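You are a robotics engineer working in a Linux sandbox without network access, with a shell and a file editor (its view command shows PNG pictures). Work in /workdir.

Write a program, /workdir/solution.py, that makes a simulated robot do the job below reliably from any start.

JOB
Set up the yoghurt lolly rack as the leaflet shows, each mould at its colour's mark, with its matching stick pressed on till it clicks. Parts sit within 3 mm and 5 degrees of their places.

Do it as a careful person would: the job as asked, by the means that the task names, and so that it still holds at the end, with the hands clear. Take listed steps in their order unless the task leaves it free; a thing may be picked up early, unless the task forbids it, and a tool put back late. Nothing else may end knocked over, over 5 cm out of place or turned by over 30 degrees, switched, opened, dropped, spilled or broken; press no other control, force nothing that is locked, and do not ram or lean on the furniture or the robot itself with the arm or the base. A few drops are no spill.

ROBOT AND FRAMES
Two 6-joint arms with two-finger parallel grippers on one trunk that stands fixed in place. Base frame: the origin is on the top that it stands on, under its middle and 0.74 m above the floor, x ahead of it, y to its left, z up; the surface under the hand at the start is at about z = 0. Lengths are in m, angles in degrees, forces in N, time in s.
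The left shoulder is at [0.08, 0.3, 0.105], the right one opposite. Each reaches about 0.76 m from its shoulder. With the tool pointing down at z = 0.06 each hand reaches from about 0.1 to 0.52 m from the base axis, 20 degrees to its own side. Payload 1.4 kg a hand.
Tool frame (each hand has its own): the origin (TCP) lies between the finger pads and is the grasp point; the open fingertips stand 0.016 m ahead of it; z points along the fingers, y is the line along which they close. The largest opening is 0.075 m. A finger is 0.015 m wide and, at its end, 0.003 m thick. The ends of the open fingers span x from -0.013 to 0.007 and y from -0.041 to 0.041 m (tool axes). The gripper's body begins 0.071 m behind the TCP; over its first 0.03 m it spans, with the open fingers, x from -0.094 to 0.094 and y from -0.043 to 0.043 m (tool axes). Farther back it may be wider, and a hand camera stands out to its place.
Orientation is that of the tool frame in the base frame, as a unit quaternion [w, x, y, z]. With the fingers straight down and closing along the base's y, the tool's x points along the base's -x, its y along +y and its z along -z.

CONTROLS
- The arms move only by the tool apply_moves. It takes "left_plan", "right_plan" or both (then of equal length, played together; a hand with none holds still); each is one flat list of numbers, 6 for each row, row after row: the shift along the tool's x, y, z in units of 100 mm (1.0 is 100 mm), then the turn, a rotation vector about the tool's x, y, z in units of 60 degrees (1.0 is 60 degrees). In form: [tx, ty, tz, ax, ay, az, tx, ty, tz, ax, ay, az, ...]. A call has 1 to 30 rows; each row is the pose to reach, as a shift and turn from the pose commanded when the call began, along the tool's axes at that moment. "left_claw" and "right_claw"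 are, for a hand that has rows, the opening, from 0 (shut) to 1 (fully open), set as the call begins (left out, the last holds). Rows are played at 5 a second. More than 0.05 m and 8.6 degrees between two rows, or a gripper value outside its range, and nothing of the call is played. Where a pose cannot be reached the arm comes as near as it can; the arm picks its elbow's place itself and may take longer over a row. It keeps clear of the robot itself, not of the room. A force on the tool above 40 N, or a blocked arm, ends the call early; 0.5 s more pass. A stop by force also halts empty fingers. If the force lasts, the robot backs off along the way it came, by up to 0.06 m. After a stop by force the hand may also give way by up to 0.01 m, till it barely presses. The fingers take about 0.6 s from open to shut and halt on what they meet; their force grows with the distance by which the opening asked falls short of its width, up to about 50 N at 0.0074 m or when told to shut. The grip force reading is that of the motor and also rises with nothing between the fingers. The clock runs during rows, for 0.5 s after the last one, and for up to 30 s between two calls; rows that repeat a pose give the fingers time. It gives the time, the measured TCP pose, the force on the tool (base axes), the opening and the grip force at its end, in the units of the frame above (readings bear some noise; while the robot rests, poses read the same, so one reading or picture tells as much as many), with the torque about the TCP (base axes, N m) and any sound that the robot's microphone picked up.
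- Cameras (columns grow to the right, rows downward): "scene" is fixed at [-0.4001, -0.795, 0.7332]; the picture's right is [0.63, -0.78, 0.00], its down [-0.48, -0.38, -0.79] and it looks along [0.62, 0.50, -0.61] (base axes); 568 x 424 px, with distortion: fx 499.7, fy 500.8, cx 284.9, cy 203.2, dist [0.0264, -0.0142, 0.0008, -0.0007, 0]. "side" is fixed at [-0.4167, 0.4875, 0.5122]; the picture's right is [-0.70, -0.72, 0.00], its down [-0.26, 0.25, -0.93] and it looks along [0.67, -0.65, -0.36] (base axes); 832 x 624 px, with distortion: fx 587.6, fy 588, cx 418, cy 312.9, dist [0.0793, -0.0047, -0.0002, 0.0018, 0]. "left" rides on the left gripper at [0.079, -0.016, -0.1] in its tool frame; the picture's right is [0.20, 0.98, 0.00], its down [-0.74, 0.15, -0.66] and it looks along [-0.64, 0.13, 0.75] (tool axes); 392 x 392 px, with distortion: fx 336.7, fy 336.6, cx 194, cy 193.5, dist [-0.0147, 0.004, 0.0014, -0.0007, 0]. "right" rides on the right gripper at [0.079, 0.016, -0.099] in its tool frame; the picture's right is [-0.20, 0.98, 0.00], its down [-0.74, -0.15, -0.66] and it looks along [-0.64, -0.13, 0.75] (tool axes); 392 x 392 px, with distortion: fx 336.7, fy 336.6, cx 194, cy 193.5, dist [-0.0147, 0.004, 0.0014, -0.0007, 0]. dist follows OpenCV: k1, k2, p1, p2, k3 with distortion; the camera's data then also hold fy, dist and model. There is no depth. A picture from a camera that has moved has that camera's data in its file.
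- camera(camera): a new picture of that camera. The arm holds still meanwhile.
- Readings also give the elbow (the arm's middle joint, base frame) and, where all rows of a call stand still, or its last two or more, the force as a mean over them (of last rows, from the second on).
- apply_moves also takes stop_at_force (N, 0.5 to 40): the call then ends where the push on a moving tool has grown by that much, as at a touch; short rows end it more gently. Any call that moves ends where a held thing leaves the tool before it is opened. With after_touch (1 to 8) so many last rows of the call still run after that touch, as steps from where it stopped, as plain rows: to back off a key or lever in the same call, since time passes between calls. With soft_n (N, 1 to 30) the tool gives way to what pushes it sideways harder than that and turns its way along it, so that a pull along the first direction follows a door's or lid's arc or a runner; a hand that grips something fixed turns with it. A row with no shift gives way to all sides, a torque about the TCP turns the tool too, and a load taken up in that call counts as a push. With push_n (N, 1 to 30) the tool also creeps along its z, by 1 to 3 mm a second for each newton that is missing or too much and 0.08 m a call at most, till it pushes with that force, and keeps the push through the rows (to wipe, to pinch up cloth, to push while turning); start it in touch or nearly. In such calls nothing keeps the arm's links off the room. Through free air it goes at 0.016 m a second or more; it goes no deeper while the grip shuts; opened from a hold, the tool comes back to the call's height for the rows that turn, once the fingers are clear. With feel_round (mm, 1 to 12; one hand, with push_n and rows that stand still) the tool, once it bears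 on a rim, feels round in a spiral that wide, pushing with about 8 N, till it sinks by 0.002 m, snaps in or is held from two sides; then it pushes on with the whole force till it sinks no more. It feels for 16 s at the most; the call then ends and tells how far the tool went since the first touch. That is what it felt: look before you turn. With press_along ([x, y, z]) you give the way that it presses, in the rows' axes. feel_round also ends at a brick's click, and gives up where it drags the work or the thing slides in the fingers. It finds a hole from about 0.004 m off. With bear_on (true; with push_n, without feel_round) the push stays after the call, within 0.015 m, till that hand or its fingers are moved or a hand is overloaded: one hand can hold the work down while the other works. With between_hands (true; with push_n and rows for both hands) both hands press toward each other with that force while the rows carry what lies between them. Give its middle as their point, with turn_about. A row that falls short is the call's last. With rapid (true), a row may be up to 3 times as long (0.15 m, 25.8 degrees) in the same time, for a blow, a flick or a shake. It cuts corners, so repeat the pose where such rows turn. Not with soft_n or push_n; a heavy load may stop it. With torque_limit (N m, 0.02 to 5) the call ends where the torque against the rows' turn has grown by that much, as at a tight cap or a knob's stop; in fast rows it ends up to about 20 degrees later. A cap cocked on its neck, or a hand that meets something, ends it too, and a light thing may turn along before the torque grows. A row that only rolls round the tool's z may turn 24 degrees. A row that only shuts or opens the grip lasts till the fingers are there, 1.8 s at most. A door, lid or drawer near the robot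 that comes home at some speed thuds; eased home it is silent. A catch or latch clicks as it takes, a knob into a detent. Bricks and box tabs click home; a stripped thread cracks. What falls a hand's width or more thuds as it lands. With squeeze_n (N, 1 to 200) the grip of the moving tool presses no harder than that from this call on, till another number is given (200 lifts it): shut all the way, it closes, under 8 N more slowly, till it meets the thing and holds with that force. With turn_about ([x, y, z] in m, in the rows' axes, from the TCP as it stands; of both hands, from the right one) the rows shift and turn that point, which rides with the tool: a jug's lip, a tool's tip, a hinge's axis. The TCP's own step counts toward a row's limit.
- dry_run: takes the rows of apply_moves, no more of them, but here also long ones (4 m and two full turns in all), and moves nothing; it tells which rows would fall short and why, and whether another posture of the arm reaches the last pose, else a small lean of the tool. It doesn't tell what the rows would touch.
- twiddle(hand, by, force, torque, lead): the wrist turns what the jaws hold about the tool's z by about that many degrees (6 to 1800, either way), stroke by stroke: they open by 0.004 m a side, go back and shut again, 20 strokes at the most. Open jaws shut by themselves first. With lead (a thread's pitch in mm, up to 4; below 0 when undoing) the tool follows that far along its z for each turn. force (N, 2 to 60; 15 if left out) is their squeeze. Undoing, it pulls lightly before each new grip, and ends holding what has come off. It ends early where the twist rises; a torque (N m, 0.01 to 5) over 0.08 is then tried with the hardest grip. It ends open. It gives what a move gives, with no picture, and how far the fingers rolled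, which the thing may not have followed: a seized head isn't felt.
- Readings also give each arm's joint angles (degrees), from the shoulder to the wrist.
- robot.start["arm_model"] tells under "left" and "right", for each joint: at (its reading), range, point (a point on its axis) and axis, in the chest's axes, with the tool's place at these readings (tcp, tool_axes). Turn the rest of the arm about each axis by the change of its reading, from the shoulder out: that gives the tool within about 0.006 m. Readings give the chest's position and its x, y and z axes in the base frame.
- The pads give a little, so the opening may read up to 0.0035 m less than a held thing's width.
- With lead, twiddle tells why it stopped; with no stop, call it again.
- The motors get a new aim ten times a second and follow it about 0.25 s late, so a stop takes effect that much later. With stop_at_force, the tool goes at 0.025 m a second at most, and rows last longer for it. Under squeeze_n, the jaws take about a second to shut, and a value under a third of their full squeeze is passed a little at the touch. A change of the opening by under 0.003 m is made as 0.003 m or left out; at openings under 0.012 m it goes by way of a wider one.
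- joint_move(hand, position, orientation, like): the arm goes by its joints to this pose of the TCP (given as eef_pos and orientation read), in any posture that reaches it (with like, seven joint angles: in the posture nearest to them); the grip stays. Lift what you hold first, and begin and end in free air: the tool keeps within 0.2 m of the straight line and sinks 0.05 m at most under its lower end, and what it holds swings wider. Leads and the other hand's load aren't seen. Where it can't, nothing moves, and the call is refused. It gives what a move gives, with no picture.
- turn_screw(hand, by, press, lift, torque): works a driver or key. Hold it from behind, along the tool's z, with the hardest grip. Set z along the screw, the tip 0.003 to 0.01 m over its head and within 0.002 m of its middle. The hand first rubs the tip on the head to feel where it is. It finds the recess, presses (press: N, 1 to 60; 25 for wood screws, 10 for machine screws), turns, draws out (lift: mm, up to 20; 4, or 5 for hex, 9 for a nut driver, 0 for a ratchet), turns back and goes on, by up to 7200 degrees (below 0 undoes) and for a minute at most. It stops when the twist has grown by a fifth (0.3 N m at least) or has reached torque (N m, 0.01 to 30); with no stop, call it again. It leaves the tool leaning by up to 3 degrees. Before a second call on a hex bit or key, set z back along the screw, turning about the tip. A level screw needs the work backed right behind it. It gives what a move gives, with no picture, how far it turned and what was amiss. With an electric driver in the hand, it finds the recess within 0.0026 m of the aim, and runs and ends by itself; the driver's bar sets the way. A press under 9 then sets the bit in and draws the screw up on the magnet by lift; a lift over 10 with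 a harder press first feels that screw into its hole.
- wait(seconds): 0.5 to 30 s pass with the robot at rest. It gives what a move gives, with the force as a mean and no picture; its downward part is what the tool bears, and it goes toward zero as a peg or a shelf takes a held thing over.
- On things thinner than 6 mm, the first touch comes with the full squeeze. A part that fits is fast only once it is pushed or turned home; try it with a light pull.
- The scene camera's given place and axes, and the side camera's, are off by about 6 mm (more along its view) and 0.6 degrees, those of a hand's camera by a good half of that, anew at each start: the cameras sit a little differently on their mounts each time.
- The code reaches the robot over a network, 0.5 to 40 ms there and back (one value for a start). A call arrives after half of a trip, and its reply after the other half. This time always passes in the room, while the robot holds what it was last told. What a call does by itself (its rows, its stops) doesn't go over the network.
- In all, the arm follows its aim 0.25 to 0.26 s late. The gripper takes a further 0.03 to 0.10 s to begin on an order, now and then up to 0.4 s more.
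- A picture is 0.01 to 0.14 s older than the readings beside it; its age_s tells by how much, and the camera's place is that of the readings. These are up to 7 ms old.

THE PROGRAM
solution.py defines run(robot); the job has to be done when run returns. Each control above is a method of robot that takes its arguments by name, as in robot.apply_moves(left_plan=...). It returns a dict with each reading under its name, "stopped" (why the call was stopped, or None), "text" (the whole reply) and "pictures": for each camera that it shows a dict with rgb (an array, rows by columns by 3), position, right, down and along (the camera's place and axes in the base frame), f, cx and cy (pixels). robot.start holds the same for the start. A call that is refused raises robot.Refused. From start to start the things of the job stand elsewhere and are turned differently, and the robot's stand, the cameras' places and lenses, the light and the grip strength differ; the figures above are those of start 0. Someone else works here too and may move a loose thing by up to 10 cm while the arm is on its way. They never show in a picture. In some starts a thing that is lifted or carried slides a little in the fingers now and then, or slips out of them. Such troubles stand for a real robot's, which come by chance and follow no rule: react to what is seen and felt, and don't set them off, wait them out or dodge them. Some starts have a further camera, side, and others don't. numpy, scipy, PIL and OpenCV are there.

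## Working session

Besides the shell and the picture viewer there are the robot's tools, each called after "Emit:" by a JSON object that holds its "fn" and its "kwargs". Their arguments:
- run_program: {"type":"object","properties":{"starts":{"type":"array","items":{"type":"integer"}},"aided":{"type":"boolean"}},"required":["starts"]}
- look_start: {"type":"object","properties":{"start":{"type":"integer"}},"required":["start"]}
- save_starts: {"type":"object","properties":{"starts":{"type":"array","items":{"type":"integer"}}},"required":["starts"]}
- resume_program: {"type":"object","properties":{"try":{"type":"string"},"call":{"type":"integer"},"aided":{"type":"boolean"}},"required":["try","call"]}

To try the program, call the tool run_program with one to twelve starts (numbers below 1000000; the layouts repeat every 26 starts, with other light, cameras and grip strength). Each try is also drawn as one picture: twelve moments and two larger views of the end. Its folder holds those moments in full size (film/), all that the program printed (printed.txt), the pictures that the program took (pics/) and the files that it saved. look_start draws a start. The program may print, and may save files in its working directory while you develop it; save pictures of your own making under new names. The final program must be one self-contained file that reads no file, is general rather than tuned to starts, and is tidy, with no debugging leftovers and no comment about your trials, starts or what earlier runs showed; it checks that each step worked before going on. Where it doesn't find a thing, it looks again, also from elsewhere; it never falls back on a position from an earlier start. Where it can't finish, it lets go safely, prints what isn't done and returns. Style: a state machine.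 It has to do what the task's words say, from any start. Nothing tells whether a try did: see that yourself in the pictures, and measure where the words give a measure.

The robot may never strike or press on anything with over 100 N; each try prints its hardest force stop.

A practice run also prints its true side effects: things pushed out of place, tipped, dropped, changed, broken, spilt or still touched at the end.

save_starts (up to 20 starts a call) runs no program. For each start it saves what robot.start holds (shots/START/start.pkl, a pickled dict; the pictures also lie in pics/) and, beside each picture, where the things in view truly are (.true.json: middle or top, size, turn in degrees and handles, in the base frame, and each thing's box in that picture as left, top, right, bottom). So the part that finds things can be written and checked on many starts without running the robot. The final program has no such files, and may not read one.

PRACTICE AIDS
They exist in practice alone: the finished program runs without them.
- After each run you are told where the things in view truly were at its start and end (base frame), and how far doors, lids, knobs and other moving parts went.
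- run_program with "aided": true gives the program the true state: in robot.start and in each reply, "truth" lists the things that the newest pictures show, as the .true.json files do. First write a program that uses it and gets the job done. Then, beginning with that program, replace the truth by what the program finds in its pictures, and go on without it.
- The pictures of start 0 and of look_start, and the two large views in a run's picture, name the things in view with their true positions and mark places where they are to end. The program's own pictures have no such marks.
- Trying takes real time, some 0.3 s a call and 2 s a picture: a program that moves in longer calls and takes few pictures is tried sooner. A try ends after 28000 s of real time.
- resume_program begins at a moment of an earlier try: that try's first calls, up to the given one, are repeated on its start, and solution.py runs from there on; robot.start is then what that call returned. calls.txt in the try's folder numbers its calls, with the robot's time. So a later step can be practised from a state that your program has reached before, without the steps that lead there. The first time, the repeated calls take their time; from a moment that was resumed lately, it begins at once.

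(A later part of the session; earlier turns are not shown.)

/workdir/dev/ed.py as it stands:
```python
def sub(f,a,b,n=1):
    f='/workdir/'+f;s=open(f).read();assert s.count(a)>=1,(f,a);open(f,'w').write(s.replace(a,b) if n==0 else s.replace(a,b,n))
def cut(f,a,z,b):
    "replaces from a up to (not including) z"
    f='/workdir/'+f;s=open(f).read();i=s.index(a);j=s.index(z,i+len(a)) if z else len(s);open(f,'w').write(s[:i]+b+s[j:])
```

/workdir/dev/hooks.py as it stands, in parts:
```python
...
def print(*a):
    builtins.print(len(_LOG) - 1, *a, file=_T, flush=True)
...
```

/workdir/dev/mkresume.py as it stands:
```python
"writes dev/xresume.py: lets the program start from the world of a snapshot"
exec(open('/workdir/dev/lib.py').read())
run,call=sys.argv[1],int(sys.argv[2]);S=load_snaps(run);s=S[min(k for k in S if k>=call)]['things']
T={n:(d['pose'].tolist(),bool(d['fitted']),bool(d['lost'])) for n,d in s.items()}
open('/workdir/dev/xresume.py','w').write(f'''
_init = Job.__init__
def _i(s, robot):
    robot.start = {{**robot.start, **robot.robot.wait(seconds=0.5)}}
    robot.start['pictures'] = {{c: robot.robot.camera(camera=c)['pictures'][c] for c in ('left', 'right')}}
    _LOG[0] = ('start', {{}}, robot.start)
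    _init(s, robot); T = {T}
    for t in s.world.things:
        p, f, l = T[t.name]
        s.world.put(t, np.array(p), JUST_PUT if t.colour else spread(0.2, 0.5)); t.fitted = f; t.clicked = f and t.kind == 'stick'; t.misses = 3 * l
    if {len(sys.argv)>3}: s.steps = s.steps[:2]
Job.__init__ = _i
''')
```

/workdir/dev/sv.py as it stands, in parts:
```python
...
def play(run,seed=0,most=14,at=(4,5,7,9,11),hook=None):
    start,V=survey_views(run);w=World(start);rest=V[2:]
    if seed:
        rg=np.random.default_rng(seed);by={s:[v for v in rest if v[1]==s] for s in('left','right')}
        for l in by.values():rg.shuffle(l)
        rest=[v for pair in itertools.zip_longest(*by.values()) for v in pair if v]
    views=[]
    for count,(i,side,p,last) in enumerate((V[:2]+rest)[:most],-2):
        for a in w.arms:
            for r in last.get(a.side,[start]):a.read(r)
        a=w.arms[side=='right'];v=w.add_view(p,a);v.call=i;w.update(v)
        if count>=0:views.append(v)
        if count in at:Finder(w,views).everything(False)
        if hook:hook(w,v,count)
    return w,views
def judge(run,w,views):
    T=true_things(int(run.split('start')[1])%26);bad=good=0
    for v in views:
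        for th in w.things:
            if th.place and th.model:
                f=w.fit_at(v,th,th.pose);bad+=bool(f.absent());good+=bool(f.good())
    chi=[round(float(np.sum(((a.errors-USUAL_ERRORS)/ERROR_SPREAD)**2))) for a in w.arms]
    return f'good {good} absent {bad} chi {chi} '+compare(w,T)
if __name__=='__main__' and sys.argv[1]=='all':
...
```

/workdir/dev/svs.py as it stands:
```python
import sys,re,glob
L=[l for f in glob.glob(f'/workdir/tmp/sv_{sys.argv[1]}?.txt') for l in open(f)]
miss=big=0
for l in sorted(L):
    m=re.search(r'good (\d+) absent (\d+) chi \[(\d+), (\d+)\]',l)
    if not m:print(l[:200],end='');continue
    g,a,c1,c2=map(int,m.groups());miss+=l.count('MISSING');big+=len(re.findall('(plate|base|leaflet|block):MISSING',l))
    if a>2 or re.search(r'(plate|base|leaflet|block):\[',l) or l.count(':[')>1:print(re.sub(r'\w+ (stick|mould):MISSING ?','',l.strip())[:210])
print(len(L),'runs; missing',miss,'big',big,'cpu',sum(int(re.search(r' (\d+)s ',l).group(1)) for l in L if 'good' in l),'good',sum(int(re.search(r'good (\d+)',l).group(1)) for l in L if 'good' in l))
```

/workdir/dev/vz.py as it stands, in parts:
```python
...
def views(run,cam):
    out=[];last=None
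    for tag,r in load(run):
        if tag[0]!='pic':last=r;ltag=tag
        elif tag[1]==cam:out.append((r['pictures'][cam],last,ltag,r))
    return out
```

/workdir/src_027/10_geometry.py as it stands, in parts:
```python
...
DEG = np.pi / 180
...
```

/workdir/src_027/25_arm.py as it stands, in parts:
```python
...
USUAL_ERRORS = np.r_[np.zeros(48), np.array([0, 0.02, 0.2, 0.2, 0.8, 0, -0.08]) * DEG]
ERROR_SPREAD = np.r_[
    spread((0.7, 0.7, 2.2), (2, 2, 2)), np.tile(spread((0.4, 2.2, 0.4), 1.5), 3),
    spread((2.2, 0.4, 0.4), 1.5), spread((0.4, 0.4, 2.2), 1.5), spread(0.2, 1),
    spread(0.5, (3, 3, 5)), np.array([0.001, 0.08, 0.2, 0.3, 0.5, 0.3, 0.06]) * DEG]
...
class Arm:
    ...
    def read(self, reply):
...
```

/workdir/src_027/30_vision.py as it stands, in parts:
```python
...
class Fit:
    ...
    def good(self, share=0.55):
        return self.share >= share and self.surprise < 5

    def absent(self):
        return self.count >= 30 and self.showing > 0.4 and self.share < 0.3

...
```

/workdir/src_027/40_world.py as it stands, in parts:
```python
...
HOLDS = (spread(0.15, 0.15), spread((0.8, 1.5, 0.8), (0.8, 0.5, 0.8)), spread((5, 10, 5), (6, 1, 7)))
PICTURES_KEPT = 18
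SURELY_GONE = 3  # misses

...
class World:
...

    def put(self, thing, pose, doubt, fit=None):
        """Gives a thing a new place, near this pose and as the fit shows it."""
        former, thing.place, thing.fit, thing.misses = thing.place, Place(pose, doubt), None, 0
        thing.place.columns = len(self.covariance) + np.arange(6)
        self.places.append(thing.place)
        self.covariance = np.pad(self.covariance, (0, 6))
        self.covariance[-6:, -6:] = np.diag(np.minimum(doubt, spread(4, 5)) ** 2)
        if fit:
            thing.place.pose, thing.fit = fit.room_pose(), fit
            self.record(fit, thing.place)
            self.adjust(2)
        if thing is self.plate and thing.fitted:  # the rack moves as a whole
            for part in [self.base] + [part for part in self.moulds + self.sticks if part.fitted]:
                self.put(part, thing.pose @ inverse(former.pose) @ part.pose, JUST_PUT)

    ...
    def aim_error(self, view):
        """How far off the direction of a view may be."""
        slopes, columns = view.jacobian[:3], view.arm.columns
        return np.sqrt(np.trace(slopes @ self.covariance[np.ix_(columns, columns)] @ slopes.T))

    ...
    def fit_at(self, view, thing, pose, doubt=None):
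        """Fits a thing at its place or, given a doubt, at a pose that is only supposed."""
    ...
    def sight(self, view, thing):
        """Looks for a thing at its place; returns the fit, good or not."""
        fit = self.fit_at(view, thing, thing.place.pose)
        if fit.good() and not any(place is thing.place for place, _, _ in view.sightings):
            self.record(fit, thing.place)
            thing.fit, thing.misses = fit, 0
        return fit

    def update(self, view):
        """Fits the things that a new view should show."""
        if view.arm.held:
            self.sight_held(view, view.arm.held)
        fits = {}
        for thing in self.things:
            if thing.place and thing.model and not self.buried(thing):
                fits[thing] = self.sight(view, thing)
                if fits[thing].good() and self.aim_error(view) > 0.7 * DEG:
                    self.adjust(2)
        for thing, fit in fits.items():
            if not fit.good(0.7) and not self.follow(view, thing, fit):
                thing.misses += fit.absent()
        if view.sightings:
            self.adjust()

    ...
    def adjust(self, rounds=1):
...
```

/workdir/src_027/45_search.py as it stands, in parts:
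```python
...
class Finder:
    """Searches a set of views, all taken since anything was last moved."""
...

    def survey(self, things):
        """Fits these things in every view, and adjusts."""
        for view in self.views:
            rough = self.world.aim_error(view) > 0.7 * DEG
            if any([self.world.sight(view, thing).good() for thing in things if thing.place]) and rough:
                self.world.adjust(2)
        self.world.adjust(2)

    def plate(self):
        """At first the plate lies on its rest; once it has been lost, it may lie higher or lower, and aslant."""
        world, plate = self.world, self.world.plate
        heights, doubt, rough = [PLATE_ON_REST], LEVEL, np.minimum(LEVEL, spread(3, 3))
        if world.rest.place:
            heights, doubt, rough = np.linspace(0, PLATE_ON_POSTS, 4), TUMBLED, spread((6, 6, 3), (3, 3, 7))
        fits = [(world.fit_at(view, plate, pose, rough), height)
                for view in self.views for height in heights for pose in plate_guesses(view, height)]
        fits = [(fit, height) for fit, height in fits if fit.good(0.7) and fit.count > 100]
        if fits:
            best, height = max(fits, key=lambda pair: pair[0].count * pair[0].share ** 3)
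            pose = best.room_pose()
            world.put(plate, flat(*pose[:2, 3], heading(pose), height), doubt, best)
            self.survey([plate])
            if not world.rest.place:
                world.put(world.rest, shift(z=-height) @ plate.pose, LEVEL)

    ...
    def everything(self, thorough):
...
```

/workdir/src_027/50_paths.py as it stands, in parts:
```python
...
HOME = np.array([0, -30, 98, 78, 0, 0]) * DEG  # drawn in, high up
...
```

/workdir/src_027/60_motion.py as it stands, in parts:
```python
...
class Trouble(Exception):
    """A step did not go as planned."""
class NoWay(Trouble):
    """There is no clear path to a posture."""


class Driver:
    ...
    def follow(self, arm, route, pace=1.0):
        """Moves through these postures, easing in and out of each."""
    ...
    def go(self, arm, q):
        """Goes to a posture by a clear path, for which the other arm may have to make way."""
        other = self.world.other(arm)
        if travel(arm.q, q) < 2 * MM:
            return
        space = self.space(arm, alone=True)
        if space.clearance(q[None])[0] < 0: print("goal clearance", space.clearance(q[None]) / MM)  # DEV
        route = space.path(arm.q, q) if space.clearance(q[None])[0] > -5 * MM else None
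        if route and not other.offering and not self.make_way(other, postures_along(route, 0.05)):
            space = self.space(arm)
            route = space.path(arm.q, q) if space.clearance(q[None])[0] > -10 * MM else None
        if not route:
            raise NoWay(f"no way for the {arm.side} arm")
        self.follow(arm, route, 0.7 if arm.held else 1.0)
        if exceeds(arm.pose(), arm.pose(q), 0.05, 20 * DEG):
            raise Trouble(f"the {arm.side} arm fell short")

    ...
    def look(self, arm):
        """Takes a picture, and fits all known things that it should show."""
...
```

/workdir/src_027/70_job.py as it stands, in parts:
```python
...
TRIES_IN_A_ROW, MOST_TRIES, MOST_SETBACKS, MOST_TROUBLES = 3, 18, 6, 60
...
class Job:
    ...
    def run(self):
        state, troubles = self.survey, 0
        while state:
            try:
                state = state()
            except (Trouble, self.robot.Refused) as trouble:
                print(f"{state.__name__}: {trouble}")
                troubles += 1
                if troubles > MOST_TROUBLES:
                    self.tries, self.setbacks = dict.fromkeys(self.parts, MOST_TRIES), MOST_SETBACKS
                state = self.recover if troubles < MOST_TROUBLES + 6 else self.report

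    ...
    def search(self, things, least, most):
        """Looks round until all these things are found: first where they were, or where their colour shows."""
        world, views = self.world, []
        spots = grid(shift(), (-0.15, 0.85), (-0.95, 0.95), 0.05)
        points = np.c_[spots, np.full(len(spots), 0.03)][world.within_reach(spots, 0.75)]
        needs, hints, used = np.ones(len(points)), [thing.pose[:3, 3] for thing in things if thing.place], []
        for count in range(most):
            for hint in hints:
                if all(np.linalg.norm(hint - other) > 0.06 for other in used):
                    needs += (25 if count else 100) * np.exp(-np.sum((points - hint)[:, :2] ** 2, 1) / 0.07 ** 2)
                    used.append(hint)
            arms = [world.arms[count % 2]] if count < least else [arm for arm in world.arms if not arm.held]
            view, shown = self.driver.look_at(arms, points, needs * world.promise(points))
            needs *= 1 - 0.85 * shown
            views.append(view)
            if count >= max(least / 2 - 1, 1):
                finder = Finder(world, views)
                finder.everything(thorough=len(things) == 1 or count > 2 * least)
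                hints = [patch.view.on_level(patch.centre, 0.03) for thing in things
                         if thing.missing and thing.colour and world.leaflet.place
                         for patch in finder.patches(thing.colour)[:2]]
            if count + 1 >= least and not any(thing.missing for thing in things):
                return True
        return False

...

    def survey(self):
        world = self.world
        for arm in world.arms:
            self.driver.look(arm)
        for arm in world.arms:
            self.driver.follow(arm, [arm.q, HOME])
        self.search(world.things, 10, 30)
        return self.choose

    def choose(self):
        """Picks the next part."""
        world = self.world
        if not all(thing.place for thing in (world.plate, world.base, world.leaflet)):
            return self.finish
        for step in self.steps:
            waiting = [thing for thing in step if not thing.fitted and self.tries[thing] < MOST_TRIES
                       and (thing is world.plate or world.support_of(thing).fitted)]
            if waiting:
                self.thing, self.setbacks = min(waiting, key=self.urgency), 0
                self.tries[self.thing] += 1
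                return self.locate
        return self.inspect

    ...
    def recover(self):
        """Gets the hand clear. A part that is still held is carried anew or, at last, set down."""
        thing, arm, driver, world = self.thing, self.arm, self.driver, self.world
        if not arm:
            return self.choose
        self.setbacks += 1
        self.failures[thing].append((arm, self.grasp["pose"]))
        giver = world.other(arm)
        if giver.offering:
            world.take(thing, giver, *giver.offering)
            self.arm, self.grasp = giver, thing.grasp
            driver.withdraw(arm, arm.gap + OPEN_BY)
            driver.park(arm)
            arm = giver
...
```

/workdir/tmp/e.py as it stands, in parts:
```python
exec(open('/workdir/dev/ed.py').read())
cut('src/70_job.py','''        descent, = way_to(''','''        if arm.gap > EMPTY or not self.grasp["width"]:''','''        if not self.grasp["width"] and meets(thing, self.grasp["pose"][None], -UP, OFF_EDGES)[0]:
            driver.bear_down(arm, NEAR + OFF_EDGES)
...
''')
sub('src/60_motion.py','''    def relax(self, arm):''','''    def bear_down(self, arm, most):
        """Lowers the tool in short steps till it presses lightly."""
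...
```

```bash
cd /workdir && cat dev/ed.py && cat src/25_arm.py | sed -n 1,120p
```

```text
def sub(f,a,b,n=1):
    f='/workdir/'+f;s=open(f).read();assert s.count(a)>=1,(f,a);open(f,'w').write(s.replace(a,b) if n==0 else s.replace(a,b,n))
def cut(f,a,z,b):
    "replaces from a up to (not including) z"
    f='/workdir/'+f;s=open(f).read();i=s.index(a);j=s.index(z,i+len(a)) if z else len(s);open(f,'w').write(s[:i]+b+s[j:])


# --------------------------------------------------------------------------
# An arm: its ideal kinematics, its errors, and the room that it takes up.
# --------------------------------------------------------------------------

UPPER_ARM, FOREARM, WRIST = 0.264, (-0.06, 0.245), 0.074
SHOULDER = (0.02, 0.105)
AXES = (Z, Y, Y, Y, X, Z)
LINKS = (shift(), shift(SHOULDER[0], 0, SHOULDER[1]), shift(z=UPPER_ARM),
         shift(FOREARM[0], 0, FOREARM[1]), shift(z=WRIST), shift(), shift(0.044, 0, 0.1663))
LOWER_LIMITS = np.array([-145, -86, 5, -87, -87, -117]) * DEG
UPPER_LIMITS = np.array([145, 116, 172, 87, 87, 117]) * DEG
STRAIGHT_ELBOW = 8 * DEG - np.arctan2(*FOREARM)
MASSES = ((1, 1.47, (0, 0, 0.132)), (2, 0.98, (-0.03, 0, 0.122)), (3, 0.47, (0, 0, 0.059)),
          (5, 1.05, (0.002, 0, 0.045)))  # link, kg, centre
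OPEN = 0.075

# An arm's errors: a twist before each joint and before the tool, the camera's
# place on its mount, each joint's give under load, and the first joint's play.
TWISTS, MOUNT, GIVE, PLAY, ERROR_COUNT = slice(0, 42), slice(42, 48), slice(48, 54), 54, 55
USUAL_ERRORS = np.r_[np.zeros(48), np.array([0, 0.02, 0.2, 0.2, 0.8, 0, -0.08]) * DEG]
ERROR_SPREAD = np.r_[
    spread((0.7, 0.7, 2.2), (2, 2, 2)), np.tile(spread((0.4, 2.2, 0.4), 1.5), 3),
    spread((2.2, 0.4, 0.4), 1.5), spread((0.4, 0.4, 2.2), 1.5), spread(0.2, 1),
    spread(0.5, (3, 3, 5)), np.array([0.001, 0.08, 0.2, 0.3, 0.5, 0.3, 0.06]) * DEG]

# Balls that cover the links, and the hand in the tool's axes, with some room to spare.
LINK_BALLS = (
    (1, np.vstack([beads((0, 0, 0, 42), 0, 1), beads((0, 0, 53, 52), (0, 0, 264, 52), 5)])),
    (2, np.vstack([beads((-52, 0, 5, 54), (-60, 0, 200, 42), 5), beads((-60, 0, 245, 48), 0, 1)])),
    (3, np.vstack([beads((0, 0, 74, 41), (-60, 0, 74, 41), 3), beads((-45, 0, 30, 35), 0, 1)])),
    (6, np.vstack([beads((-44, 0, -135, 35), (-44, 0, -108, 35), 2), beads((0, 0, -125, 11), (50, 0, -112, 11), 3),
                   beads((-80, 0, -97, 20), 0, 1)]
        + [beads((x, -41, -78, 11), (x, 41, -78, 11), 5) for x in (-85, -57, -30, -5)])),
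)
CAMERA_BALL = 24 * MM
COARSE_BALLS = (*LINK_BALLS[:3], (6, np.array([(-44, 0, -90, 75), (79, 0, -99, 40), (-10, 0, -25, 65)]) * MM))
COARSE_RADII = np.concatenate([balls[:, 3] for _, balls in COARSE_BALLS])
FINGER_BALLS = np.vstack([
    beads((3.5, 1.6, 14.5, 1.7), (-6, 1.6, 14.5, 1.7), 3), beads((6, 2.3, 7, 2.5), (5, 3.6, -10, 3.8), 4),
    beads((-11, 2, 6, 2.2), (-25, 2.8, -11, 3), 3), beads((-33, 4, -22, 4), (-62, 7, -50, 8), 4),
    beads((1, 5, -20, 6), (-4, 9, -46, 10), 3), beads((-17, 4, -24, 5), (-33, 8, -44, 9), 2),
    beads((-4, 12, -61, 12), (-78, 12, -61, 12), 5), beads((-89, 5, -58, 5.5), (-89, 17, -58, 5.5), 2)])
ROUGH_HAND = np.array([(0, 0, 5, 13), (-12, 0, -16, 20), (-8, 0, -48, 28), (-50, 0, -52, 28), (-15, 0, -85, 42),
                       (-70, 0, -85, 42), (-44, 0, -160, 50), (35, 0, -115, 14), (79, 0, -99, 28)]) * MM
HAND_EXTREMES = mirrored(np.array([(0, 0, 15, 1), (79, 0, -99, 14), (-89, 20, -58, 6), (-80, 0, -97, 20),
                                   (-85, 41, -78, 11), (-5, 41, -78, 11)]) * MM, Y)


def finger_balls(gap):
    return mirrored(FINGER_BALLS + [0, gap / 2, 0, 0], Y)


def slack(q):
    """How far postures are from the ends of the joints' ranges."""
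    nearest = np.minimum(q - LOWER_LIMITS, UPPER_LIMITS - q).min(-1)
    return np.minimum(nearest, (q[..., 2] - STRAIGHT_ELBOW) / 2)


def beside_upper_arm(frames, balls):
    """How far balls in the tool's axes are from the axis of the upper arm."""
    x, y, z = np.moveaxis(apply(inverse(frames[1]) @ frames[6], balls[:, :3]), -1, 0)
    return (np.sqrt(x ** 2 + y ** 2 + (z - np.clip(z, 0, UPPER_ARM)) ** 2) - balls[:, 3]).min(-1)


def camera_pose(picture):
    left, _, right = np.linalg.svd(np.array([picture[axis] for axis in ("right", "down", "along")]).T)
    pose = shift(*picture["position"])
    pose[:3, :3] = left @ right
    return pose


class Arm:
    """Joint angles are those that the motors read; poses are true ones."""

    def __init__(self, side, start):
        self.side = side
        self.foot = shift(*start["arm_model"][side]["point"][0][:2])
        self.swing_sign = start["arm_model"][side]["axis"][0][Z]
        self.given_mount = inverse(self.read_pose(start)) @ camera_pose(start["pictures"][side])
        self.q, self.sweep = np.zeros(6), 0.0
        self.held = None
        self.offering = None  # the grasp and the grip in which it holds a part out for the other hand
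        self.strain = np.zeros(6)  # by how much its joints have been told to press on
        self.set_errors(USUAL_ERRORS)
        self.read(start)

    def set_errors(self, errors):
        self.errors = errors
        twists = errors[TWISTS].reshape(-1, 6)
        self.links = [link @ from_twist(twist) for link, twist in zip(LINKS, twists)]
        self.offsets = twists[np.arange(6), AXES]
        self.mount = self.given_mount @ from_twist(errors[MOUNT])

    def read_pose(self, reply):
        w, *vector = reply[self.side + "_orientation"]
        rotation = unit(np.array(vector)) * 2 * np.arctan2(np.linalg.norm(vector), w)
        return from_twist(np.r_[rotation, reply[self.side + "_eef_pos"]])

    def read(self, reply):
        self.reading = self.read_pose(reply)
        q = self.ideal_angles(self.reading, self.swing_sign * reply[self.side + "_joint angles"][0] * DEG)
        if abs(q[0] - self.q[0]) > 0.3 * DEG:
            self.sweep = np.sign(q[0] - self.q[0])
        self.q = q
        self.gap = reply[self.side + "_finger_gap"]
        self.force = np.array(reply[self.side + "_contact_force"])

    def chain(self, q, links):
        frames, frame = [], self.foot
        for index, axis in enumerate(AXES):
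            frame = frame @ links[index] @ turn(axis, q[..., index])
            frames.append(frame)
        return frames + [frame @ links[-1]]

    def ideal_pose(self, q):
        return self.chain(q, LINKS)[-1]

    def ideal_angles(self, pose, known_swing=None):
```

```bash
cd /workdir && python - <<'E'
exec(open('/workdir/dev/ed.py').read())
sub('src/40_world.py','''    def put(self, thing, pose, doubt, fit=None):''','''    def begin_afresh(self):
        """Forgets all places, and what they have told of the arms; the pictures are kept."""
        self.places = []
        for thing in self.things:
            thing.place = thing.fit = None
        for view in self.views:
            view.sightings = [sighting for sighting in view.sightings if sighting[0] is None]
        self.adjust(3)

    def put(self, thing, pose, doubt, fit=None):''')
cut('src/45_search.py','''    def survey(self, things):''','''    def plate(self):''','''    def survey(self, things):
        """Fits these things in every view, and adjusts; returns the fits."""
        fits = []
        for view in self.views:
            rough = self.world.aim_error(view) > ROUGH_AIM
            new = [self.world.sight(view, thing) for thing in things if thing.place and thing.model]
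            if rough and any(fit.good() for fit in new):
                self.world.adjust(2)
            fits += new
        self.world.adjust(2)
        return fits

    def agree(self):
        """Whether the views bear each other out, as they do not once an edge has been mistaken for another."""
        fits = self.survey(self.world.things)
        return sum(fit.absent() for fit in fits) <= 2 + 0.07 * sum(fit.good() for fit in fits)

''')
sub('src/40_world.py','PICTURES_KEPT = 18\n','ROUGH_AIM = 0.7 * DEG\nPICTURES_KEPT = 18\n')
sub('src/40_world.py','self.aim_error(view) > 0.7 * DEG','self.aim_error(view) > ROUGH_AIM')
sub('src/70_job.py','''                finder = Finder(world, views)
                finder.everything(thorough=len(things) == 1 or count > 2 * least)
''','''                finder, thorough = Finder(world, views), len(things) == 1 or count > 2 * least
                finder.everything(thorough)
                if least and not finder.agree():
                    print("afresh")  # DEV
                    world.begin_afresh()
                    finder.everything(thorough)
''')
sub('dev/sv.py','''        if count in at:Finder(w,views).everything(False)''','''        if count in at:
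            f=Finder(w,views);f.everything(False)
            if not f.agree():w.begin_afresh();f.everything(False);w.afresh=getattr(w,'afresh',[])+[count]''')
sub('dev/sv.py',"chi {chi} '+compare","chi {chi} '+(f'AFRESH{w.afresh} ' if hasattr(w,'afresh') else '')+compare")
sub('dev/svs.py',"if a>2 or","if a>2 or 'AFRESH' in l or")
E
cat > tmp/t1.py <<'E'
import sys;sys.argv=['x','no']
exec(open('/workdir/dev/sv.py').read())
def hook(w,v,c):
    if c>=4:
        fits=[w.fit_at(x,t,t.pose) for x in w.views[2:] for t in w.things if t.place and t.model]
        print(c,sum(f.good() for f in fits),sum(f.absent() for f in fits),getattr(w,'afresh',''),[round(float(np.sum(((a.errors-USUAL_ERRORS)/ERROR_SPREAD)**2))) for a in w.arms])
t0=time.process_time();w,views=play('027_start120',0,at=range(4,20),hook=hook);print(time.process_time()-t0,judge('027_start120',w,views))
E
python tmp/t1.py
```

```text
4 14 1  [15, 12]
5 16 2  [20, 32]
6 20 3  [21, 32]
7 35 0 [7] [14, 10]
8 41 0 [7] [14, 10]
9 48 0 [7] [14, 9]
10 51 0 [7] [14, 10]
11 56 0 [7] [14, 12]
76.214062277 good 56 absent 0 chi [14, 12] AFRESH[7] shift [-0.004  0.007] scale 0.997 yellow mould:MISSING orange stick:MISSING
```

```bash
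cd /workdir && python - <<'E'
exec(open('/workdir/dev/ed.py').read())
sub('src/40_world.py','''        if fit.good() and not any(place is thing.place for place, _, _ in view.sightings):
''','''        scrap = not thing.colour and fit.showing < 0.25 and self.aim_error(view) > ROUGH_AIM  # may match any edge
        if fit.good() and not scrap and not any(place is thing.place for place, _, _ in view.sightings):
''')
E
python tmp/t1.py
(python dev/sv.py all 0 0 1 > tmp/sv_a0.txt 2>&1 &) ; python dev/sv.py all 1 0 1 > tmp/sv_a1.txt 2>&1; sleep 60; python dev/svs.py a
```

```text
4 17 0  [13, 8]
5 22 0  [13, 8]
6 28 0  [13, 8]
7 35 0  [14, 10]
8 41 0  [14, 10]
9 48 0  [14, 9]
10 51 0  [14, 10]
11 56 0  [14, 13]
41.746153391 good 56 absent 0 chi [14, 13] shift [-0.004  0.007] scale 0.997 yellow mould:MISSING orange stick:MISSING
Still running in the background as job /tmp/bash_jobs.1000/e19e98d4c22b (pid 3428).
```

```bash
cd /workdir && cat src/50_paths.py src/20_parts.py
```

```text
# --------------------------------------------------------------------------
# Room to move in, paths through it, and postures to look from.
# --------------------------------------------------------------------------

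HOME = np.array([0, -30, 98, 78, 0, 0]) * DEG  # drawn in, high up
PARKED = np.array([(swing, *shape, 0, 0) for swing in range(-125, 126, 25)
                   for shape in ((-30, 98, 78), (-48, 118, 70), (-15, 45, 70))]) * DEG
JOINT_REACH = np.array([0.4, 0.5, 0.4, 0.25, 0.18, 0.1])  # how far each joint swings the hand
TABLE = box((6000, 6000, 100), (0, 0, -50))
ROOMY = 30 * MM  # clearances are not measured beyond this
MARGIN = 15 * MM  # what a path keeps from all things, except near its ends
WRIST_AHEAD = 30 * MM  # of the first axis, on which the arm cannot be steered
UPPER_ARM_RADIUS = 40 * MM
TALLEST_PART = 0.105  # what stands on the table stays below this
FENCE = 0.245  # an arm stays this near to its foot until the leaflet and the wall are known


class Space:
    """The clearance of an arm with this opening, and with a load (balls in the tool's axes)."""

    def __init__(self, world, arm, gap, load=None, but=(), more=(), alone=False):
        self.arm, self.fenced, other = arm, world.leaflet.place is None, world.other(arm)
        shunned = STAND[1:] + ([] if self.fenced else world.leaflet.boxes()[2:])
        boxes = world.boxes(but, arm) + [TABLE, *more]
        if other.offering:
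            boxes += other.boxes()
        elif not alone:
            shunned += other.boxes() + (other.held.boxes() if other.held else [])
        boxes += [(pose, half, radius + 0.015) for pose, half, radius in shunned]
        self.boxes = Boxes(boxes + [(arm.foot @ pose, half, radius) for pose, half, radius in FOOT])
        self.bodies = arm.bodies(gap) + ([] if load is None else [(6, load)])
        self.floor = -1.0

    def clearance(self, q):
        if len(q) > 800:
            return np.concatenate([self.clearance(half) for half in np.array_split(q, 2)])
        frames = self.arm.frames(q)
        room = np.minimum(ROOMY, (inverse(frames[0]) @ frames[4])[:, X, 3] - WRIST_AHEAD)
        for link, balls in self.bodies:
            middle = balls[:, :3].mean(0)
            extent = (np.linalg.norm(balls[:, :3] - middle, axis=1) + balls[:, 3]).max()
            points, radii = apply(frames[link], balls[:, :3]), balls[:, 3]
            near = self.boxes.distances(points.mean(1)) < extent + ROOMY
            near[-len(FOOT):] &= link > 1
            chosen, postures = np.nonzero(near)
            np.minimum.at(room, postures, (self.boxes.distances(points[postures], chosen) - radii).min(1))
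            if link == 6:
                room = np.minimum(room, beside_upper_arm(frames, balls) - UPPER_ARM_RADIUS)
                room = np.minimum(room, (points[..., 2] - radii).min(1) - self.floor)
            if self.fenced:
                out = np.linalg.norm(points[..., :2] - self.arm.foot[:2, 3], axis=-1) + radii
                room = np.minimum(room, FENCE + 0.015 - out.max(1))
        return room

    def lowest(self, q):
        """The height of the lowest point of the hand and its load."""
        pose = self.arm.pose(q)
        return np.min([(apply(pose, balls[:, :3])[..., 2] - balls[:, 3]).min(-1)
                       for link, balls in self.bodies if link == 6], 0)

    def free(self, a, b, margin):
        """Whether the straight way between two postures keeps a margin, which is a function of them."""
        line = postures_along([a, b], 0.012)
        return all((self.clearance(part) > margin(part)).all() for part in (line[2::5], line) if len(part))

    def path(self, start, goal):
        """Postures from start to goal, above the parts and roomy if that can be done; None if there are none."""
        ends = np.array([start, goal])
        room, floor = self.clearance(ends) - 1.5 * MM, min(TALLEST_PART, self.lowest(ends).min() - MARGIN - 3 * MM)
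        found = None
        for self.floor, widening, most in ((floor, 0.15, MARGIN), (-1.0, 0.15, MARGIN), (-1.0, 0.02, MARGIN / 3)):
            known = {}

            def margin(q):
                return np.minimum(most, (room + widening * travel(q[:, None], ends)).min(1))

            def passable(a, b):
                key = a.tobytes() + b.tobytes()
                if key not in known:
                    known[key] = self.free(a, b, margin)
                return known[key]

            likely = (route for route in likely_routes(start, goal) if all(map(passable, route, route[1:])))
            found = found or next(likely, None) or explore(start, goal, passable)
        return found

    def hover(self, pose, height):
        """A roomy posture about this far above or behind a pose, from which it is a short way in."""
        outward = np.arctan2(*(pose[:2, 3] - self.arm.foot[:2, 3])[::-1])
        at = flat(*pose[:2, 3], outward, pose[2, 3])
        poses = np.array([shift(z=height * share * up) @ at @ turn(Y, -lean * DEG) @ inverse(at)
                          @ pose @ shift(z=-height * share * (1 - up))
                          for share in (1, 0.6, 0.3) for lean in (0, 8, 18) for up in (1, 0.5, 0)])
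        goal, _ = self.arm.angles(pose)
        q, possible = self.arm.angles(poses)
        room = np.where(possible, self.clearance(q), -1)
        margin = min(self.clearance(goal[None])[0] - 1.5 * MM, 5 * MM)
        for index in np.argsort(-np.minimum(room, 18 * MM) + np.arange(len(q)) * 1e-4):
            if room[index] > margin and self.free(q[index], goal, lambda _: margin):
                return q[index]
        return goal

    def aside(self, pose):
        """The roomiest posture a hand's width to the side of a pose."""
        poses = np.array([shift(z=up) @ pose @ shift(y=side) for up in (0, 0.04) for side in (0.08, -0.08)] + [pose])
        q, possible = self.arm.angles(poses)
        return q[np.where(possible, np.minimum(self.clearance(q), MARGIN), -1).argmax()]


def travel(a, b):
    """About how far the hand goes between two postures."""
    return np.linalg.norm((a - b) * JOINT_REACH, axis=-1)


def postures_along(route, step):
    return np.vstack([np.linspace(a, b, int(travel(a, b) / step) + 2) for a, b in zip(route, route[1:])])


def likely_routes(start, goal):
    """The straight way and those that draw the arm in, the shortest first."""
    ups = [[end + share * np.r_[0, HOME[1:4] - end[1:4], 0, 0] for share in (0.15, 0.4, 1)]
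           + [np.r_[end[0], HOME[1:]]] for end in (start, goal)]
    vias = [[]] + [[via] for via in ups[0] + ups[1]] + [[a, b] for a in ups[0] for b in ups[1]]
    return sorted(([start, *via, goal] for via in vias), key=lambda route: sum(map(travel, route, route[1:])))


def explore(start, goal, passable):
    """Grows a tree of postures from either end till they meet; returns the route, cut short, or None."""
    middle, trees = (start + goal + np.r_[start[0] + goal[0], 2 * HOME[1:]]) / 4, ([[start]], [[goal]])
    aims = np.clip(np.random.default_rng(0).normal(middle, 0.6, (300, 6)), LOWER_LIMITS, UPPER_LIMITS)
    for index, aim in enumerate(aims):
        tree, other = trees[index % 2], trees[1 - index % 2]
        branch = tree[travel(np.array([branch[-1] for branch in tree]), aim).argmin()]
        q = branch[-1] + (aim - branch[-1]) * min(1, (0.15, 0.08, 0.03)[index % 3] / travel(branch[-1], aim))
        if not passable(branch[-1], q):
            continue
        tree.append(branch + [q])
        meeting = other[travel(np.array([branch[-1] for branch in other]), q).argmin()]
        if passable(q, meeting[-1]):
            return cut_short((tree[-1] + meeting[::-1])[::-1 if index % 2 else 1], passable)
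    return None


def cut_short(route, passable):
    if len(route) < 3:
        return route
    farthest = next((index for index in range(len(route) - 1, 1, -1) if passable(route[0], route[index])), 1)
    return route[:1] + cut_short(route[farthest:], passable)


class Outlooks:
    """Many postures of an arm from which its camera looks at the table."""

    def __init__(self, world, arm):
        random = np.random.default_rng(1)
        q = random.uniform(LOWER_LIMITS, UPPER_LIMITS, (150000, 6))
        q[:, 1] = random.uniform(-55, 55, len(q)) * DEG
        q[:, 3] = random.uniform(115, 200, len(q)) * DEG - q[:, 1] - q[:, 2]
        q = q[np.abs(q[:, 3]) < UPPER_LIMITS[3]]
        cameras = arm.ideal_pose(q) @ arm.given_mount
        q = q[(cameras[:, 2, 2] < -0.5) & (cameras[:, 2, 3] > 0.17)]
        self.fenced = q[Space(world, arm, OPEN, alone=True).clearance(q) > 15 * MM]
        self.free = np.vstack([self.fenced[:1000], q[:5000]])

    @staticmethod
    def quality(view, cameras, points):
        """How well each camera pose would show each point, from 0 to 1, if nothing is in between."""
        seen = apply(inverse(cameras), points)
        pixels, distance = view.project(seen), np.linalg.norm(seen, axis=-1)
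        clear = cv2.distanceTransform(np.pad(~view.covered, 1).astype(np.uint8), cv2.DIST_L2, 3)[1:-1, 1:-1]
        around = clear[view.index(pixels)] * distance / view.focal[0] * (seen[..., 2] > 0.08)
        steep = (cameras[:, None, 2, 3] - points[:, 2]) / distance
        return ramp(around, 0.015, 0.05) * ramp(distance, 1.0, 0.25) * ramp(steep, 0.25, 0.75)


# --------------------------------------------------------------------------
# The parts, drawn in millimetres. x is a part's long side and z points up.
# --------------------------------------------------------------------------

COLOURS = ("pink", "orange", "yellow", "brown", "blue")  # along the plate's x
PITCH = 64 * MM
SLOTS = {colour: (index - 2) * PITCH for index, colour in enumerate(COLOURS)}
PLATE_ON_REST, PLATE_ON_POSTS, PLATE_THICKNESS = 14 * MM, 50 * MM, 8 * MM
POCKET_FLOOR = 6 * MM
MOULD_HEIGHT = 85 * MM
BLOCK_HEIGHT = 56 * MM
PLUG_DEPTH = 6.5 * MM
LEAFLET_LEAN = 30 * DEG
SHEET = shift(z=5 * MM) @ turn(X, np.pi / 2 - LEAFLET_LEAN) @ shift(y=0.1485)  # in the leaflet
HALF_TURN = turn(Z, np.pi)


def box(size, centre, lean=0.0, radius=0.0):
    """A box with rounded corners: its pose, its half sizes and its radius."""
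    return turn(X, lean) @ shift(*np.multiply(centre, MM)), np.multiply(size, MM / 2), radius * MM


def corners_of(part):
    pose, half, _ = part
    return apply(pose, half * list(itertools.product((-1, 1), repeat=3)))


def ring(length, width, radius, z, steps=4):
    angles = (np.arange(4)[:, None] + np.linspace(0, 1, steps)) * np.pi / 2
    corners = np.array([(1, 1), (-1, 1), (-1, -1), (1, -1)])[:, None] * [
        length / 2 - radius, width / 2 - radius]
    points = (corners + radius * np.stack([np.cos(angles), np.sin(angles)], -1)).reshape(-1, 2)
    return np.c_[points, np.full(len(points), z)] * MM


def beads(start, end, count):
    """A row of balls (x, y, z, radius)."""
    return np.linspace(start, end, count) * MM


def mirrored(balls, *axes):
    for axis in axes:
        balls = np.vstack([balls, balls * np.where(np.arange(4) == axis, -1, 1)])
    return np.unique(balls, axis=0)


BOXES = {
    "mould": [box((43, 23, 42), (0, 0, 21)), box((48.5, 27.2, 43), (0, 0, 63.5))],
    "stick": [box((55.6, 34.3, 3.6), (0, 0, 1.8)), box((44, 21, 6.5), (0, 0, -3.25)),
              box((12, 3.4, 50), (0, 0, -30.6)), box((21, 7.7, 36), (0, 0, 21.5))],
    "plate": [box((374, 58, 8), (0, 0, 4))],
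    "base": [box((380, 90, 6), (0, 0, 3)), box((320, 40, 14), (0, 0, 7))]
            + [box(size, (x, 0, size[2] / 2)) for x in (-174, 174)
               for size in ((18, 18, 50), (8, 8, 66))],
    "rest": [box((10, 80, 14), (x, 0, 7)) for x in (-97, 97)],
    "block": [box((150, 190, 56), (0, 0, 28))],
    "leaflet": [box((420, 40, 297), (0, 20, 148.5), lean=-LEAFLET_LEAN),
                box((420, 150, 60), (0, 118, 30)), box((4000, 400, 4000), (0, 400, 0))],
}

# The same, but with the plate's slots open, for a finger to go through.
FINE_BOXES = {**BOXES, "plate": [box((374, 16, 8), (0, y, 4)) for y in (-21, 21)]
              + [box((18, 26, 8), (x, 0, 4)) for x in range(-160, 161, 64)]}

BALLS = {
    "mould": mirrored(np.vstack([beads((9, 0, 10, 10), (11, 0, 72, 13.5), 6),
                                 beads((21, 10, 82, 3), (15.5, 6.5, 3, 3), 2)]), X, Y),
    "stick": mirrored(np.vstack([beads((24, 13, 1.8, 3), (0, 14, 1.8, 3), 3),
                                 beads((25, 0, 1.8, 3), (14, 0, -1, 6), 2),
                                 beads((3, 0, -12, 3), (2, 0, -53, 3), 5),
                                 beads((6, 0, 12, 4), (6, 0, 35.5, 4), 3)]), X, Y),
    "plate": mirrored(np.vstack([beads((0, y, 4, 4), (183, y, 4, 4), 14)
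                                 for y in (0, 12, 25)]), X, Y),
}

# Convex pieces, whose joint outline is what a camera sees of a part.
PIECES = {
    "mould": [np.vstack([ring(37.4, 19.4, 5, 0), ring(48.5, 27.2, 6.9, 84.6)])],
    "stick": [np.vstack([ring(55.6, 34.3, 8.2, 0), ring(55.6, 34.3, 8.2, 3.6)]),
              np.vstack([ring(44.9, 21.9, 4, 0), ring(39.3, 18.5, 4, -6.5)]),
              np.vstack([ring(12.1, 3.4, 1.5, 0, 2), ring(12.1, 3.4, 1.5, -51.6, 2),
                         ring(8, 2.4, 1, -55.6, 2)]),
              np.vstack([ring(18.1, 7.9, 2.5, 3.6, 3), ring(21.9, 7.7, 2.5, 35.4, 3),
                         ring(15.6, 6.3, 2, 39.5, 3)])],
}

MARKS = {colour: [ring(53, 13, 0, 8, 1) + [x, 0.0216, 0],
                  np.vstack([ring(53, 1, 0, z, 1) for z in (0, 8)]) + [x, -0.029, 0]]
         for colour, x in SLOTS.items()}

FINGER = np.array([(4.8, 0.3, 16.3), (5.9, 2.6, 15.8), (-6.5, -0.2, 14.9), (8.9, -0.1, 8.3),
                   (6.1, 7.3, -11.2), (-25.9, 0.7, -7.3), (10.2, 4.3, -68), (5.3, 25.3, -54.5),
                   (-67.1, 2.7, -54.4), (4.4, 25.5, -68)]) * MM


def finger_pieces(gap):
    fingers = [(FINGER + [0, gap / 2, 0]) * [1, side, 1] for side in (1, -1)]
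    return [piece for finger in fingers for piece in (finger[:6], finger[3:])]


# The camera pole in the middle of the robot, and the foot of each arm.
STAND = [box((0, 50, 110), (0, 0, 0), radius=52),
         (turn(Y, -21 * DEG) @ shift(z=0.5), np.array([0, 0, 0.42]), 0.035)]
FOOT = [box((0, 0, 120), (0, 0, 20), radius=42), box((80, 200, 6), (0, 0, 3)),
        box((0, 0, 0), (0, 0, 98), radius=65)]
```

```bash
cd /workdir && python - <<'E'
exec(open('/workdir/dev/ed.py').read())
cut('src/70_job.py','''    def survey(self):''','''        for step in self.steps:''','''    def wake(self):
        """Takes the first pictures, and draws the arms in."""
        for arm in self.world.arms:
            self.driver.look(arm)
        for arm in self.world.arms:
            self.driver.follow(arm, [arm.q, HOME])
        return self.survey

    def survey(self):
        """Looks for all things; the work begins once the rack and the leaflet are among those found."""
        world = self.world
        for _ in range(TRIES_IN_A_ROW):
            self.search(world.things, 10, 30)
            if all(thing.place for thing in (world.plate, world.base, world.leaflet)):
                return self.choose
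        return self.finish

    def choose(self):
        """Picks the next part."""
        world = self.world
''')
sub('src/70_job.py','state, troubles = self.survey, 0','state, troubles = self.wake, 0')
sub('src/70_job.py','''        if not arm:
            return self.choose
''','''        if not arm:
            return self.choose if thing else self.survey
''')
sub('src/60_motion.py','raise Trouble(f"the {arm.side} arm fell short")','raise NoWay(f"the {arm.side} arm fell short")')
sub('src/60_motion.py','"""There is no clear path to a posture."""','"""An arm cannot get to a posture."""')
E
grep -n "survey" dev/hooks.py dev/mkresume.py dev/snap.py dev/rerun.py | head; grep -n -B3 -A3 "fell short" runs/027_start111/trace.txt runs/027_start119/trace.txt | cut -c1-250
```

```text
dev/hooks.py:24:for _n in 'survey locate reach take carry align lower ease loosen press release recover inspect finish shove'.split():
runs/027_start111/trace.txt-11-17 found pink mould [ 0.12   0.161 -0.   ] up 1.00 None
runs/027_start111/trace.txt-12-17 found orange mould [ 0.281  0.243 -0.   ] up 1.00 None
runs/027_start111/trace.txt-13-22 found blue stick [ 0.516 -0.542  0.017] up -0.38 None
runs/027_start111/trace.txt:14:68 survey: the right arm fell short
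runs/027_start111/trace.txt-15-68 > recover None None 200.1
runs/027_start111/trace.txt-16-68 > locate plate None 200.1
runs/027_start111/trace.txt-17-72 plan 0.4 right [ 0. -0.  9.] [-0.  0. -1.] 58 skew 0 [ 0.25 -0.19  0.05]
--
runs/027_start119/trace.txt-10-16 found pink mould [ 0.226  0.255 -0.   ] up 1.00 None
runs/027_start119/trace.txt-11-16 found orange mould [0.309 0.288 0.   ] up 1.00 None
runs/027_start119/trace.txt-12-16 found brown mould [ 0.332  0.211 -0.   ] up 1.00 None
runs/027_start119/trace.txt:13:23 survey: the right arm fell short
runs/027_start119/trace.txt-14-23 > recover None None 55.5
runs/027_start119/trace.txt-15-23 > locate plate None 55.5
runs/027_start119/trace.txt-16-27 found base [ 0.157 -0.056  0.   ] up 1.00 moved 64
```

```bash
cd /workdir && sed -i "s/for _n in 'survey/for _n in 'wake survey/" dev/hooks.py; cat dev/calls.py | head -20; python dev/calls.py 027_start119 21 24 | cut -c1-600; python dev/calls.py 027_start111 66 69 | cut -c1-600; cat dev/xresume.py | head -30
```

```text
exec(open('/workdir/dev/lib.py').read())
L=raw_log(sys.argv[1]);a,b=map(int,sys.argv[2:4])
for i in range(a,b+1):
    n,k,r=L[i]
    if n=='camera':
        if len(sys.argv)>4:print(i,'cam',[(t['name'][6:],t['centre'],t['yaw'],t['tilt']) for t in r.get('truth',[]) if sys.argv[4] in t['name'] and (len(sys.argv)<6 or np.linalg.norm(np.array(t['centre'])[:2]-np.array(eval(sys.argv[5])))<.05)])
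        continue
    s='left' if 'left_plan' in k else 'right'
    print(i,s[0],len(k[s+'_plan'])//6,{x:(round(y,2) if np.isscalar(y) else '') for x,y in k.items() if 'plan' not in x},np.round(np.array(r[s+'_eef_pos'])*1000,1),'F',np.array(r[s+'_contact_force']),'gap',round(r[s+'_finger_gap']*1000,1),(r['stopped'] or '')[:17],r.get('heard') or '')
21 l 11 {} [132.6 122.2 396.8] F [-0.8 -1.  -1.8] gap 75.1  
23 r 22 {} [411.6  -0.6 390.9] F [1.1 0.5 0.7] gap 75.1  
24 l 14 {} [152.9  85.7 252.4] F [ 1.4 -0.4  1.4] gap 75.1  
66 l 12 {} [214.6  55.5 383.9] F [ 0.8 -0.2  0. ] gap 75.0  
68 r 9 {} [ 151.1 -556.7  313.8] F [1.1 0.7 1.5] gap 75.0  
69 l 13 {} [163.3  27.1 264.3] F [-0.4  0.6 -0.3] gap 75.0  

_init = Job.__init__
def _i(s, robot):
    robot.start = {**robot.start, **robot.robot.wait(seconds=0.5)}
    robot.start['pictures'] = {c: robot.robot.camera(camera=c)['pictures'][c] for c in ('left', 'right')}
    _LOG[0] = ('start', {}, robot.start)
    _init(s, robot); T = {'plate': ([[-0.06204035212784514, 0.9980247094603955, -0.009883016459517086, 0.2839180659400426], [-0.9980727454192111, -0.06202398272606852, 0.00195458899955451, 0.08080933814257173], [0.0013377440762271555, 0.009985232760573946, 0.9999492514960435, 0.04986077772902595], [0.0, 0.0, 0.0, 1.0]], True, False), 'base': ([[0.06206492008356578, -0.9980720019982455, 0.00047383776934446683, 0.28443669239454916], [0.9980720924265118, 0.06206501151169613, 0.00018073576795908812, 0.08139869446691202], [-0.00020979605636822424, 0.0004617069029247588, 0.9999998714061662, 6.192660015935649e-05], [0.0, 0.0, 0.0, 1.0]], False, False), 'rest': ([[-0.07424932410380138, 0.9972397054158701, -8.838662310109222e-05, 0.4013903119054172], [-0.9972397091018007, -0.07424932188736139, 2.8103794793633416e-05, 0.039042573268896555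], [2.1463573211569452e-05, 9.022933807681241e-05, 0.9999999956989899, -2.409578371958057e-06], [0.0, 0.0, 0.0, 1.0]], False, False), 'block': ([[0.007047748740112635, -0.9999705311676406, 0.003044016097403613, 0.29489083967703406], [0.9999747548127333, 0.007050468087146247, 0.0008835366249363174, -0.27223326265260184], [-0.0009049723264951512, 0.00303771230651379, 0.9999949766518985, 3.0207089341227427e-05], [0.0, 0.0, 0.0, 1.0]], False, False), 'leaflet': ([[-0.04351788791358786, 0.999051024877229, -0.0018008673733523393, 0.4830775947924787], [-0.999052123980015, -0.043515948187389346, 0.001102644263480302, 0.12623489125336168], [0.0010232314301934073, 0.0018471451238197187, 0.9999977705236798, 0.0002287240009806993], [0.0, 0.0, 0.0, 1.0]], False, False), 'pink mould': ([[0.06396182569065491, -0.9979194260568588, -0.008105797471148462, 0.29400426885395187], [0.9979509501491253, 0.06394604119056481, 0.0021920110681285807, 0.20902043934491285], [-0.0016691167680412931, -0.008229393317910224, 0.9999647449459478, 0.005846831979218443], [0.0, 0.0, 0.0, 1.0]], True, False), 'orange mould': ([[0.059064522303806356, -0.9982442547440121, 0.00444860377762542, 0.28780005372173134], [0.9982535474126094, 0.05905893349286108, -0.0013774806124688334, 0.1453375605893567], [0.0011123323127831843, 0.004522194736396917, 0.999989156176992, 0.005962854697670544], [0.0, 0.0, 0.0, 1.0]], True, False), 'yellow mould': ([[-0.06725813207957906, 0.9977066019041299, -0.007607902868429338, 0.28562469810159213], [-0.9977243403390678, -0.06721917836032525, 0.005265240312372805, 0.08078735411889348], [0.0047417680404016355, 0.007944720099136583, 0.9999571976131668, 0.0060706707459947705], [0.0, 0.0, 0.0, 1.0]], True, False), 'brown mould': ([[0.9826788463741175, 0.06816573433418499, -0.1723244543049933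, 0.23990199107115365], [-0.17565708658648577, 0.046318369681034456, -0.9833611729990349, 0.1300140630618294], [-0.05904974869362433, 0.9965982346426127, 0.057489876382258914, 0.015306226101076946], [0.0, 0.0, 0.0, 1.0]], False, False), 'blue mould': ([[0.4952053003686872, -0.8670462630781337, -0.054794964814333755, 0.48791117251886224], [0.036974237144367074, 0.08404779027293832, -0.9957755142289005, 0.2951540974200696], [0.8679888341876023, 0.4910873106001428, 0.07367928537362357, 0.018192511468440486], [0.0, 0.0, 0.0, 1.0]], False, False), 'pink stick': ([[0.0059484971605620685, -0.9999770333888321, 0.0032477802268765016, 0.29551908744051875], [0.9999483809249867, 0.005921510527632688, -0.0082565851640828, -0.22723202406484644], [0.008237163773497931, 0.0032967268528684077, 0.999960639587894, 0.06300610342911662], [0.0, 0.0, 0.0, 1.0]], False, False), 'orange stick': ([[0.8298453754971697, 0.17168888513640154, -0.5309233273143895, 0.14761303468083672], [-0.5574753784618006, 0.21410741486015722, -0.8021092302864824, -0.24932188625424245], [-0.02403861840526697, 0.9616033182256174, 0.27338837430045576, 0.017592162785165864], [0.0, 0.0, 0.0, 1.0]], False, False), 'yellow stick': ([[-0.6338369859650419, -0.7734560615055063, 0.004049215126708801, 0.3474862955784259], [0.7688793577181792, -0.6306384903338774, -0.1054496457286136, -0.3580365332879683], [0.08411425858694949, -0.06372452769381942, 0.9944163997403546, 0.06197071660554016], [0.0, 0.0, 0.0, 1.0]], False, False), 'brown stick': ([[0.827317103769608, -0.020682013137190633, -0.5613543124826417, 0.2384531168456615], [-0.5613196693987239, 0.007991746711045562, -0.827560487656713, -0.4602807535287396], [0.02160181835805038, 0.9997541629406218, -0.004997512033625362, 0.01773893825208024], [0.0, 0.0, 0.0, 1.0]], False, False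), 'blue stick': ([[0.8181669111335407, 0.022523474053427223, -0.5745394665667184, 0.5546812074107815], [-0.5739644747840408, -0.027391909909469048, -0.8184219357748123, -0.19505350264618174], [-0.03417143854280955, 0.999370990367481, -0.009483480365291357, 0.01652932186521679], [0.0, 0.0, 0.0, 1.0]], False, False)}
    for t in s.world.things:
        p, f, l = T[t.name]
        s.world.put(t, np.array(p), JUST_PUT if t.colour else spread(0.2, 0.5)); t.fitted = f; t.clicked = f and t.kind == 'stick'; t.misses = 3 * l
    if True: s.steps = s.steps[:2]
Job.__init__ = _i
```

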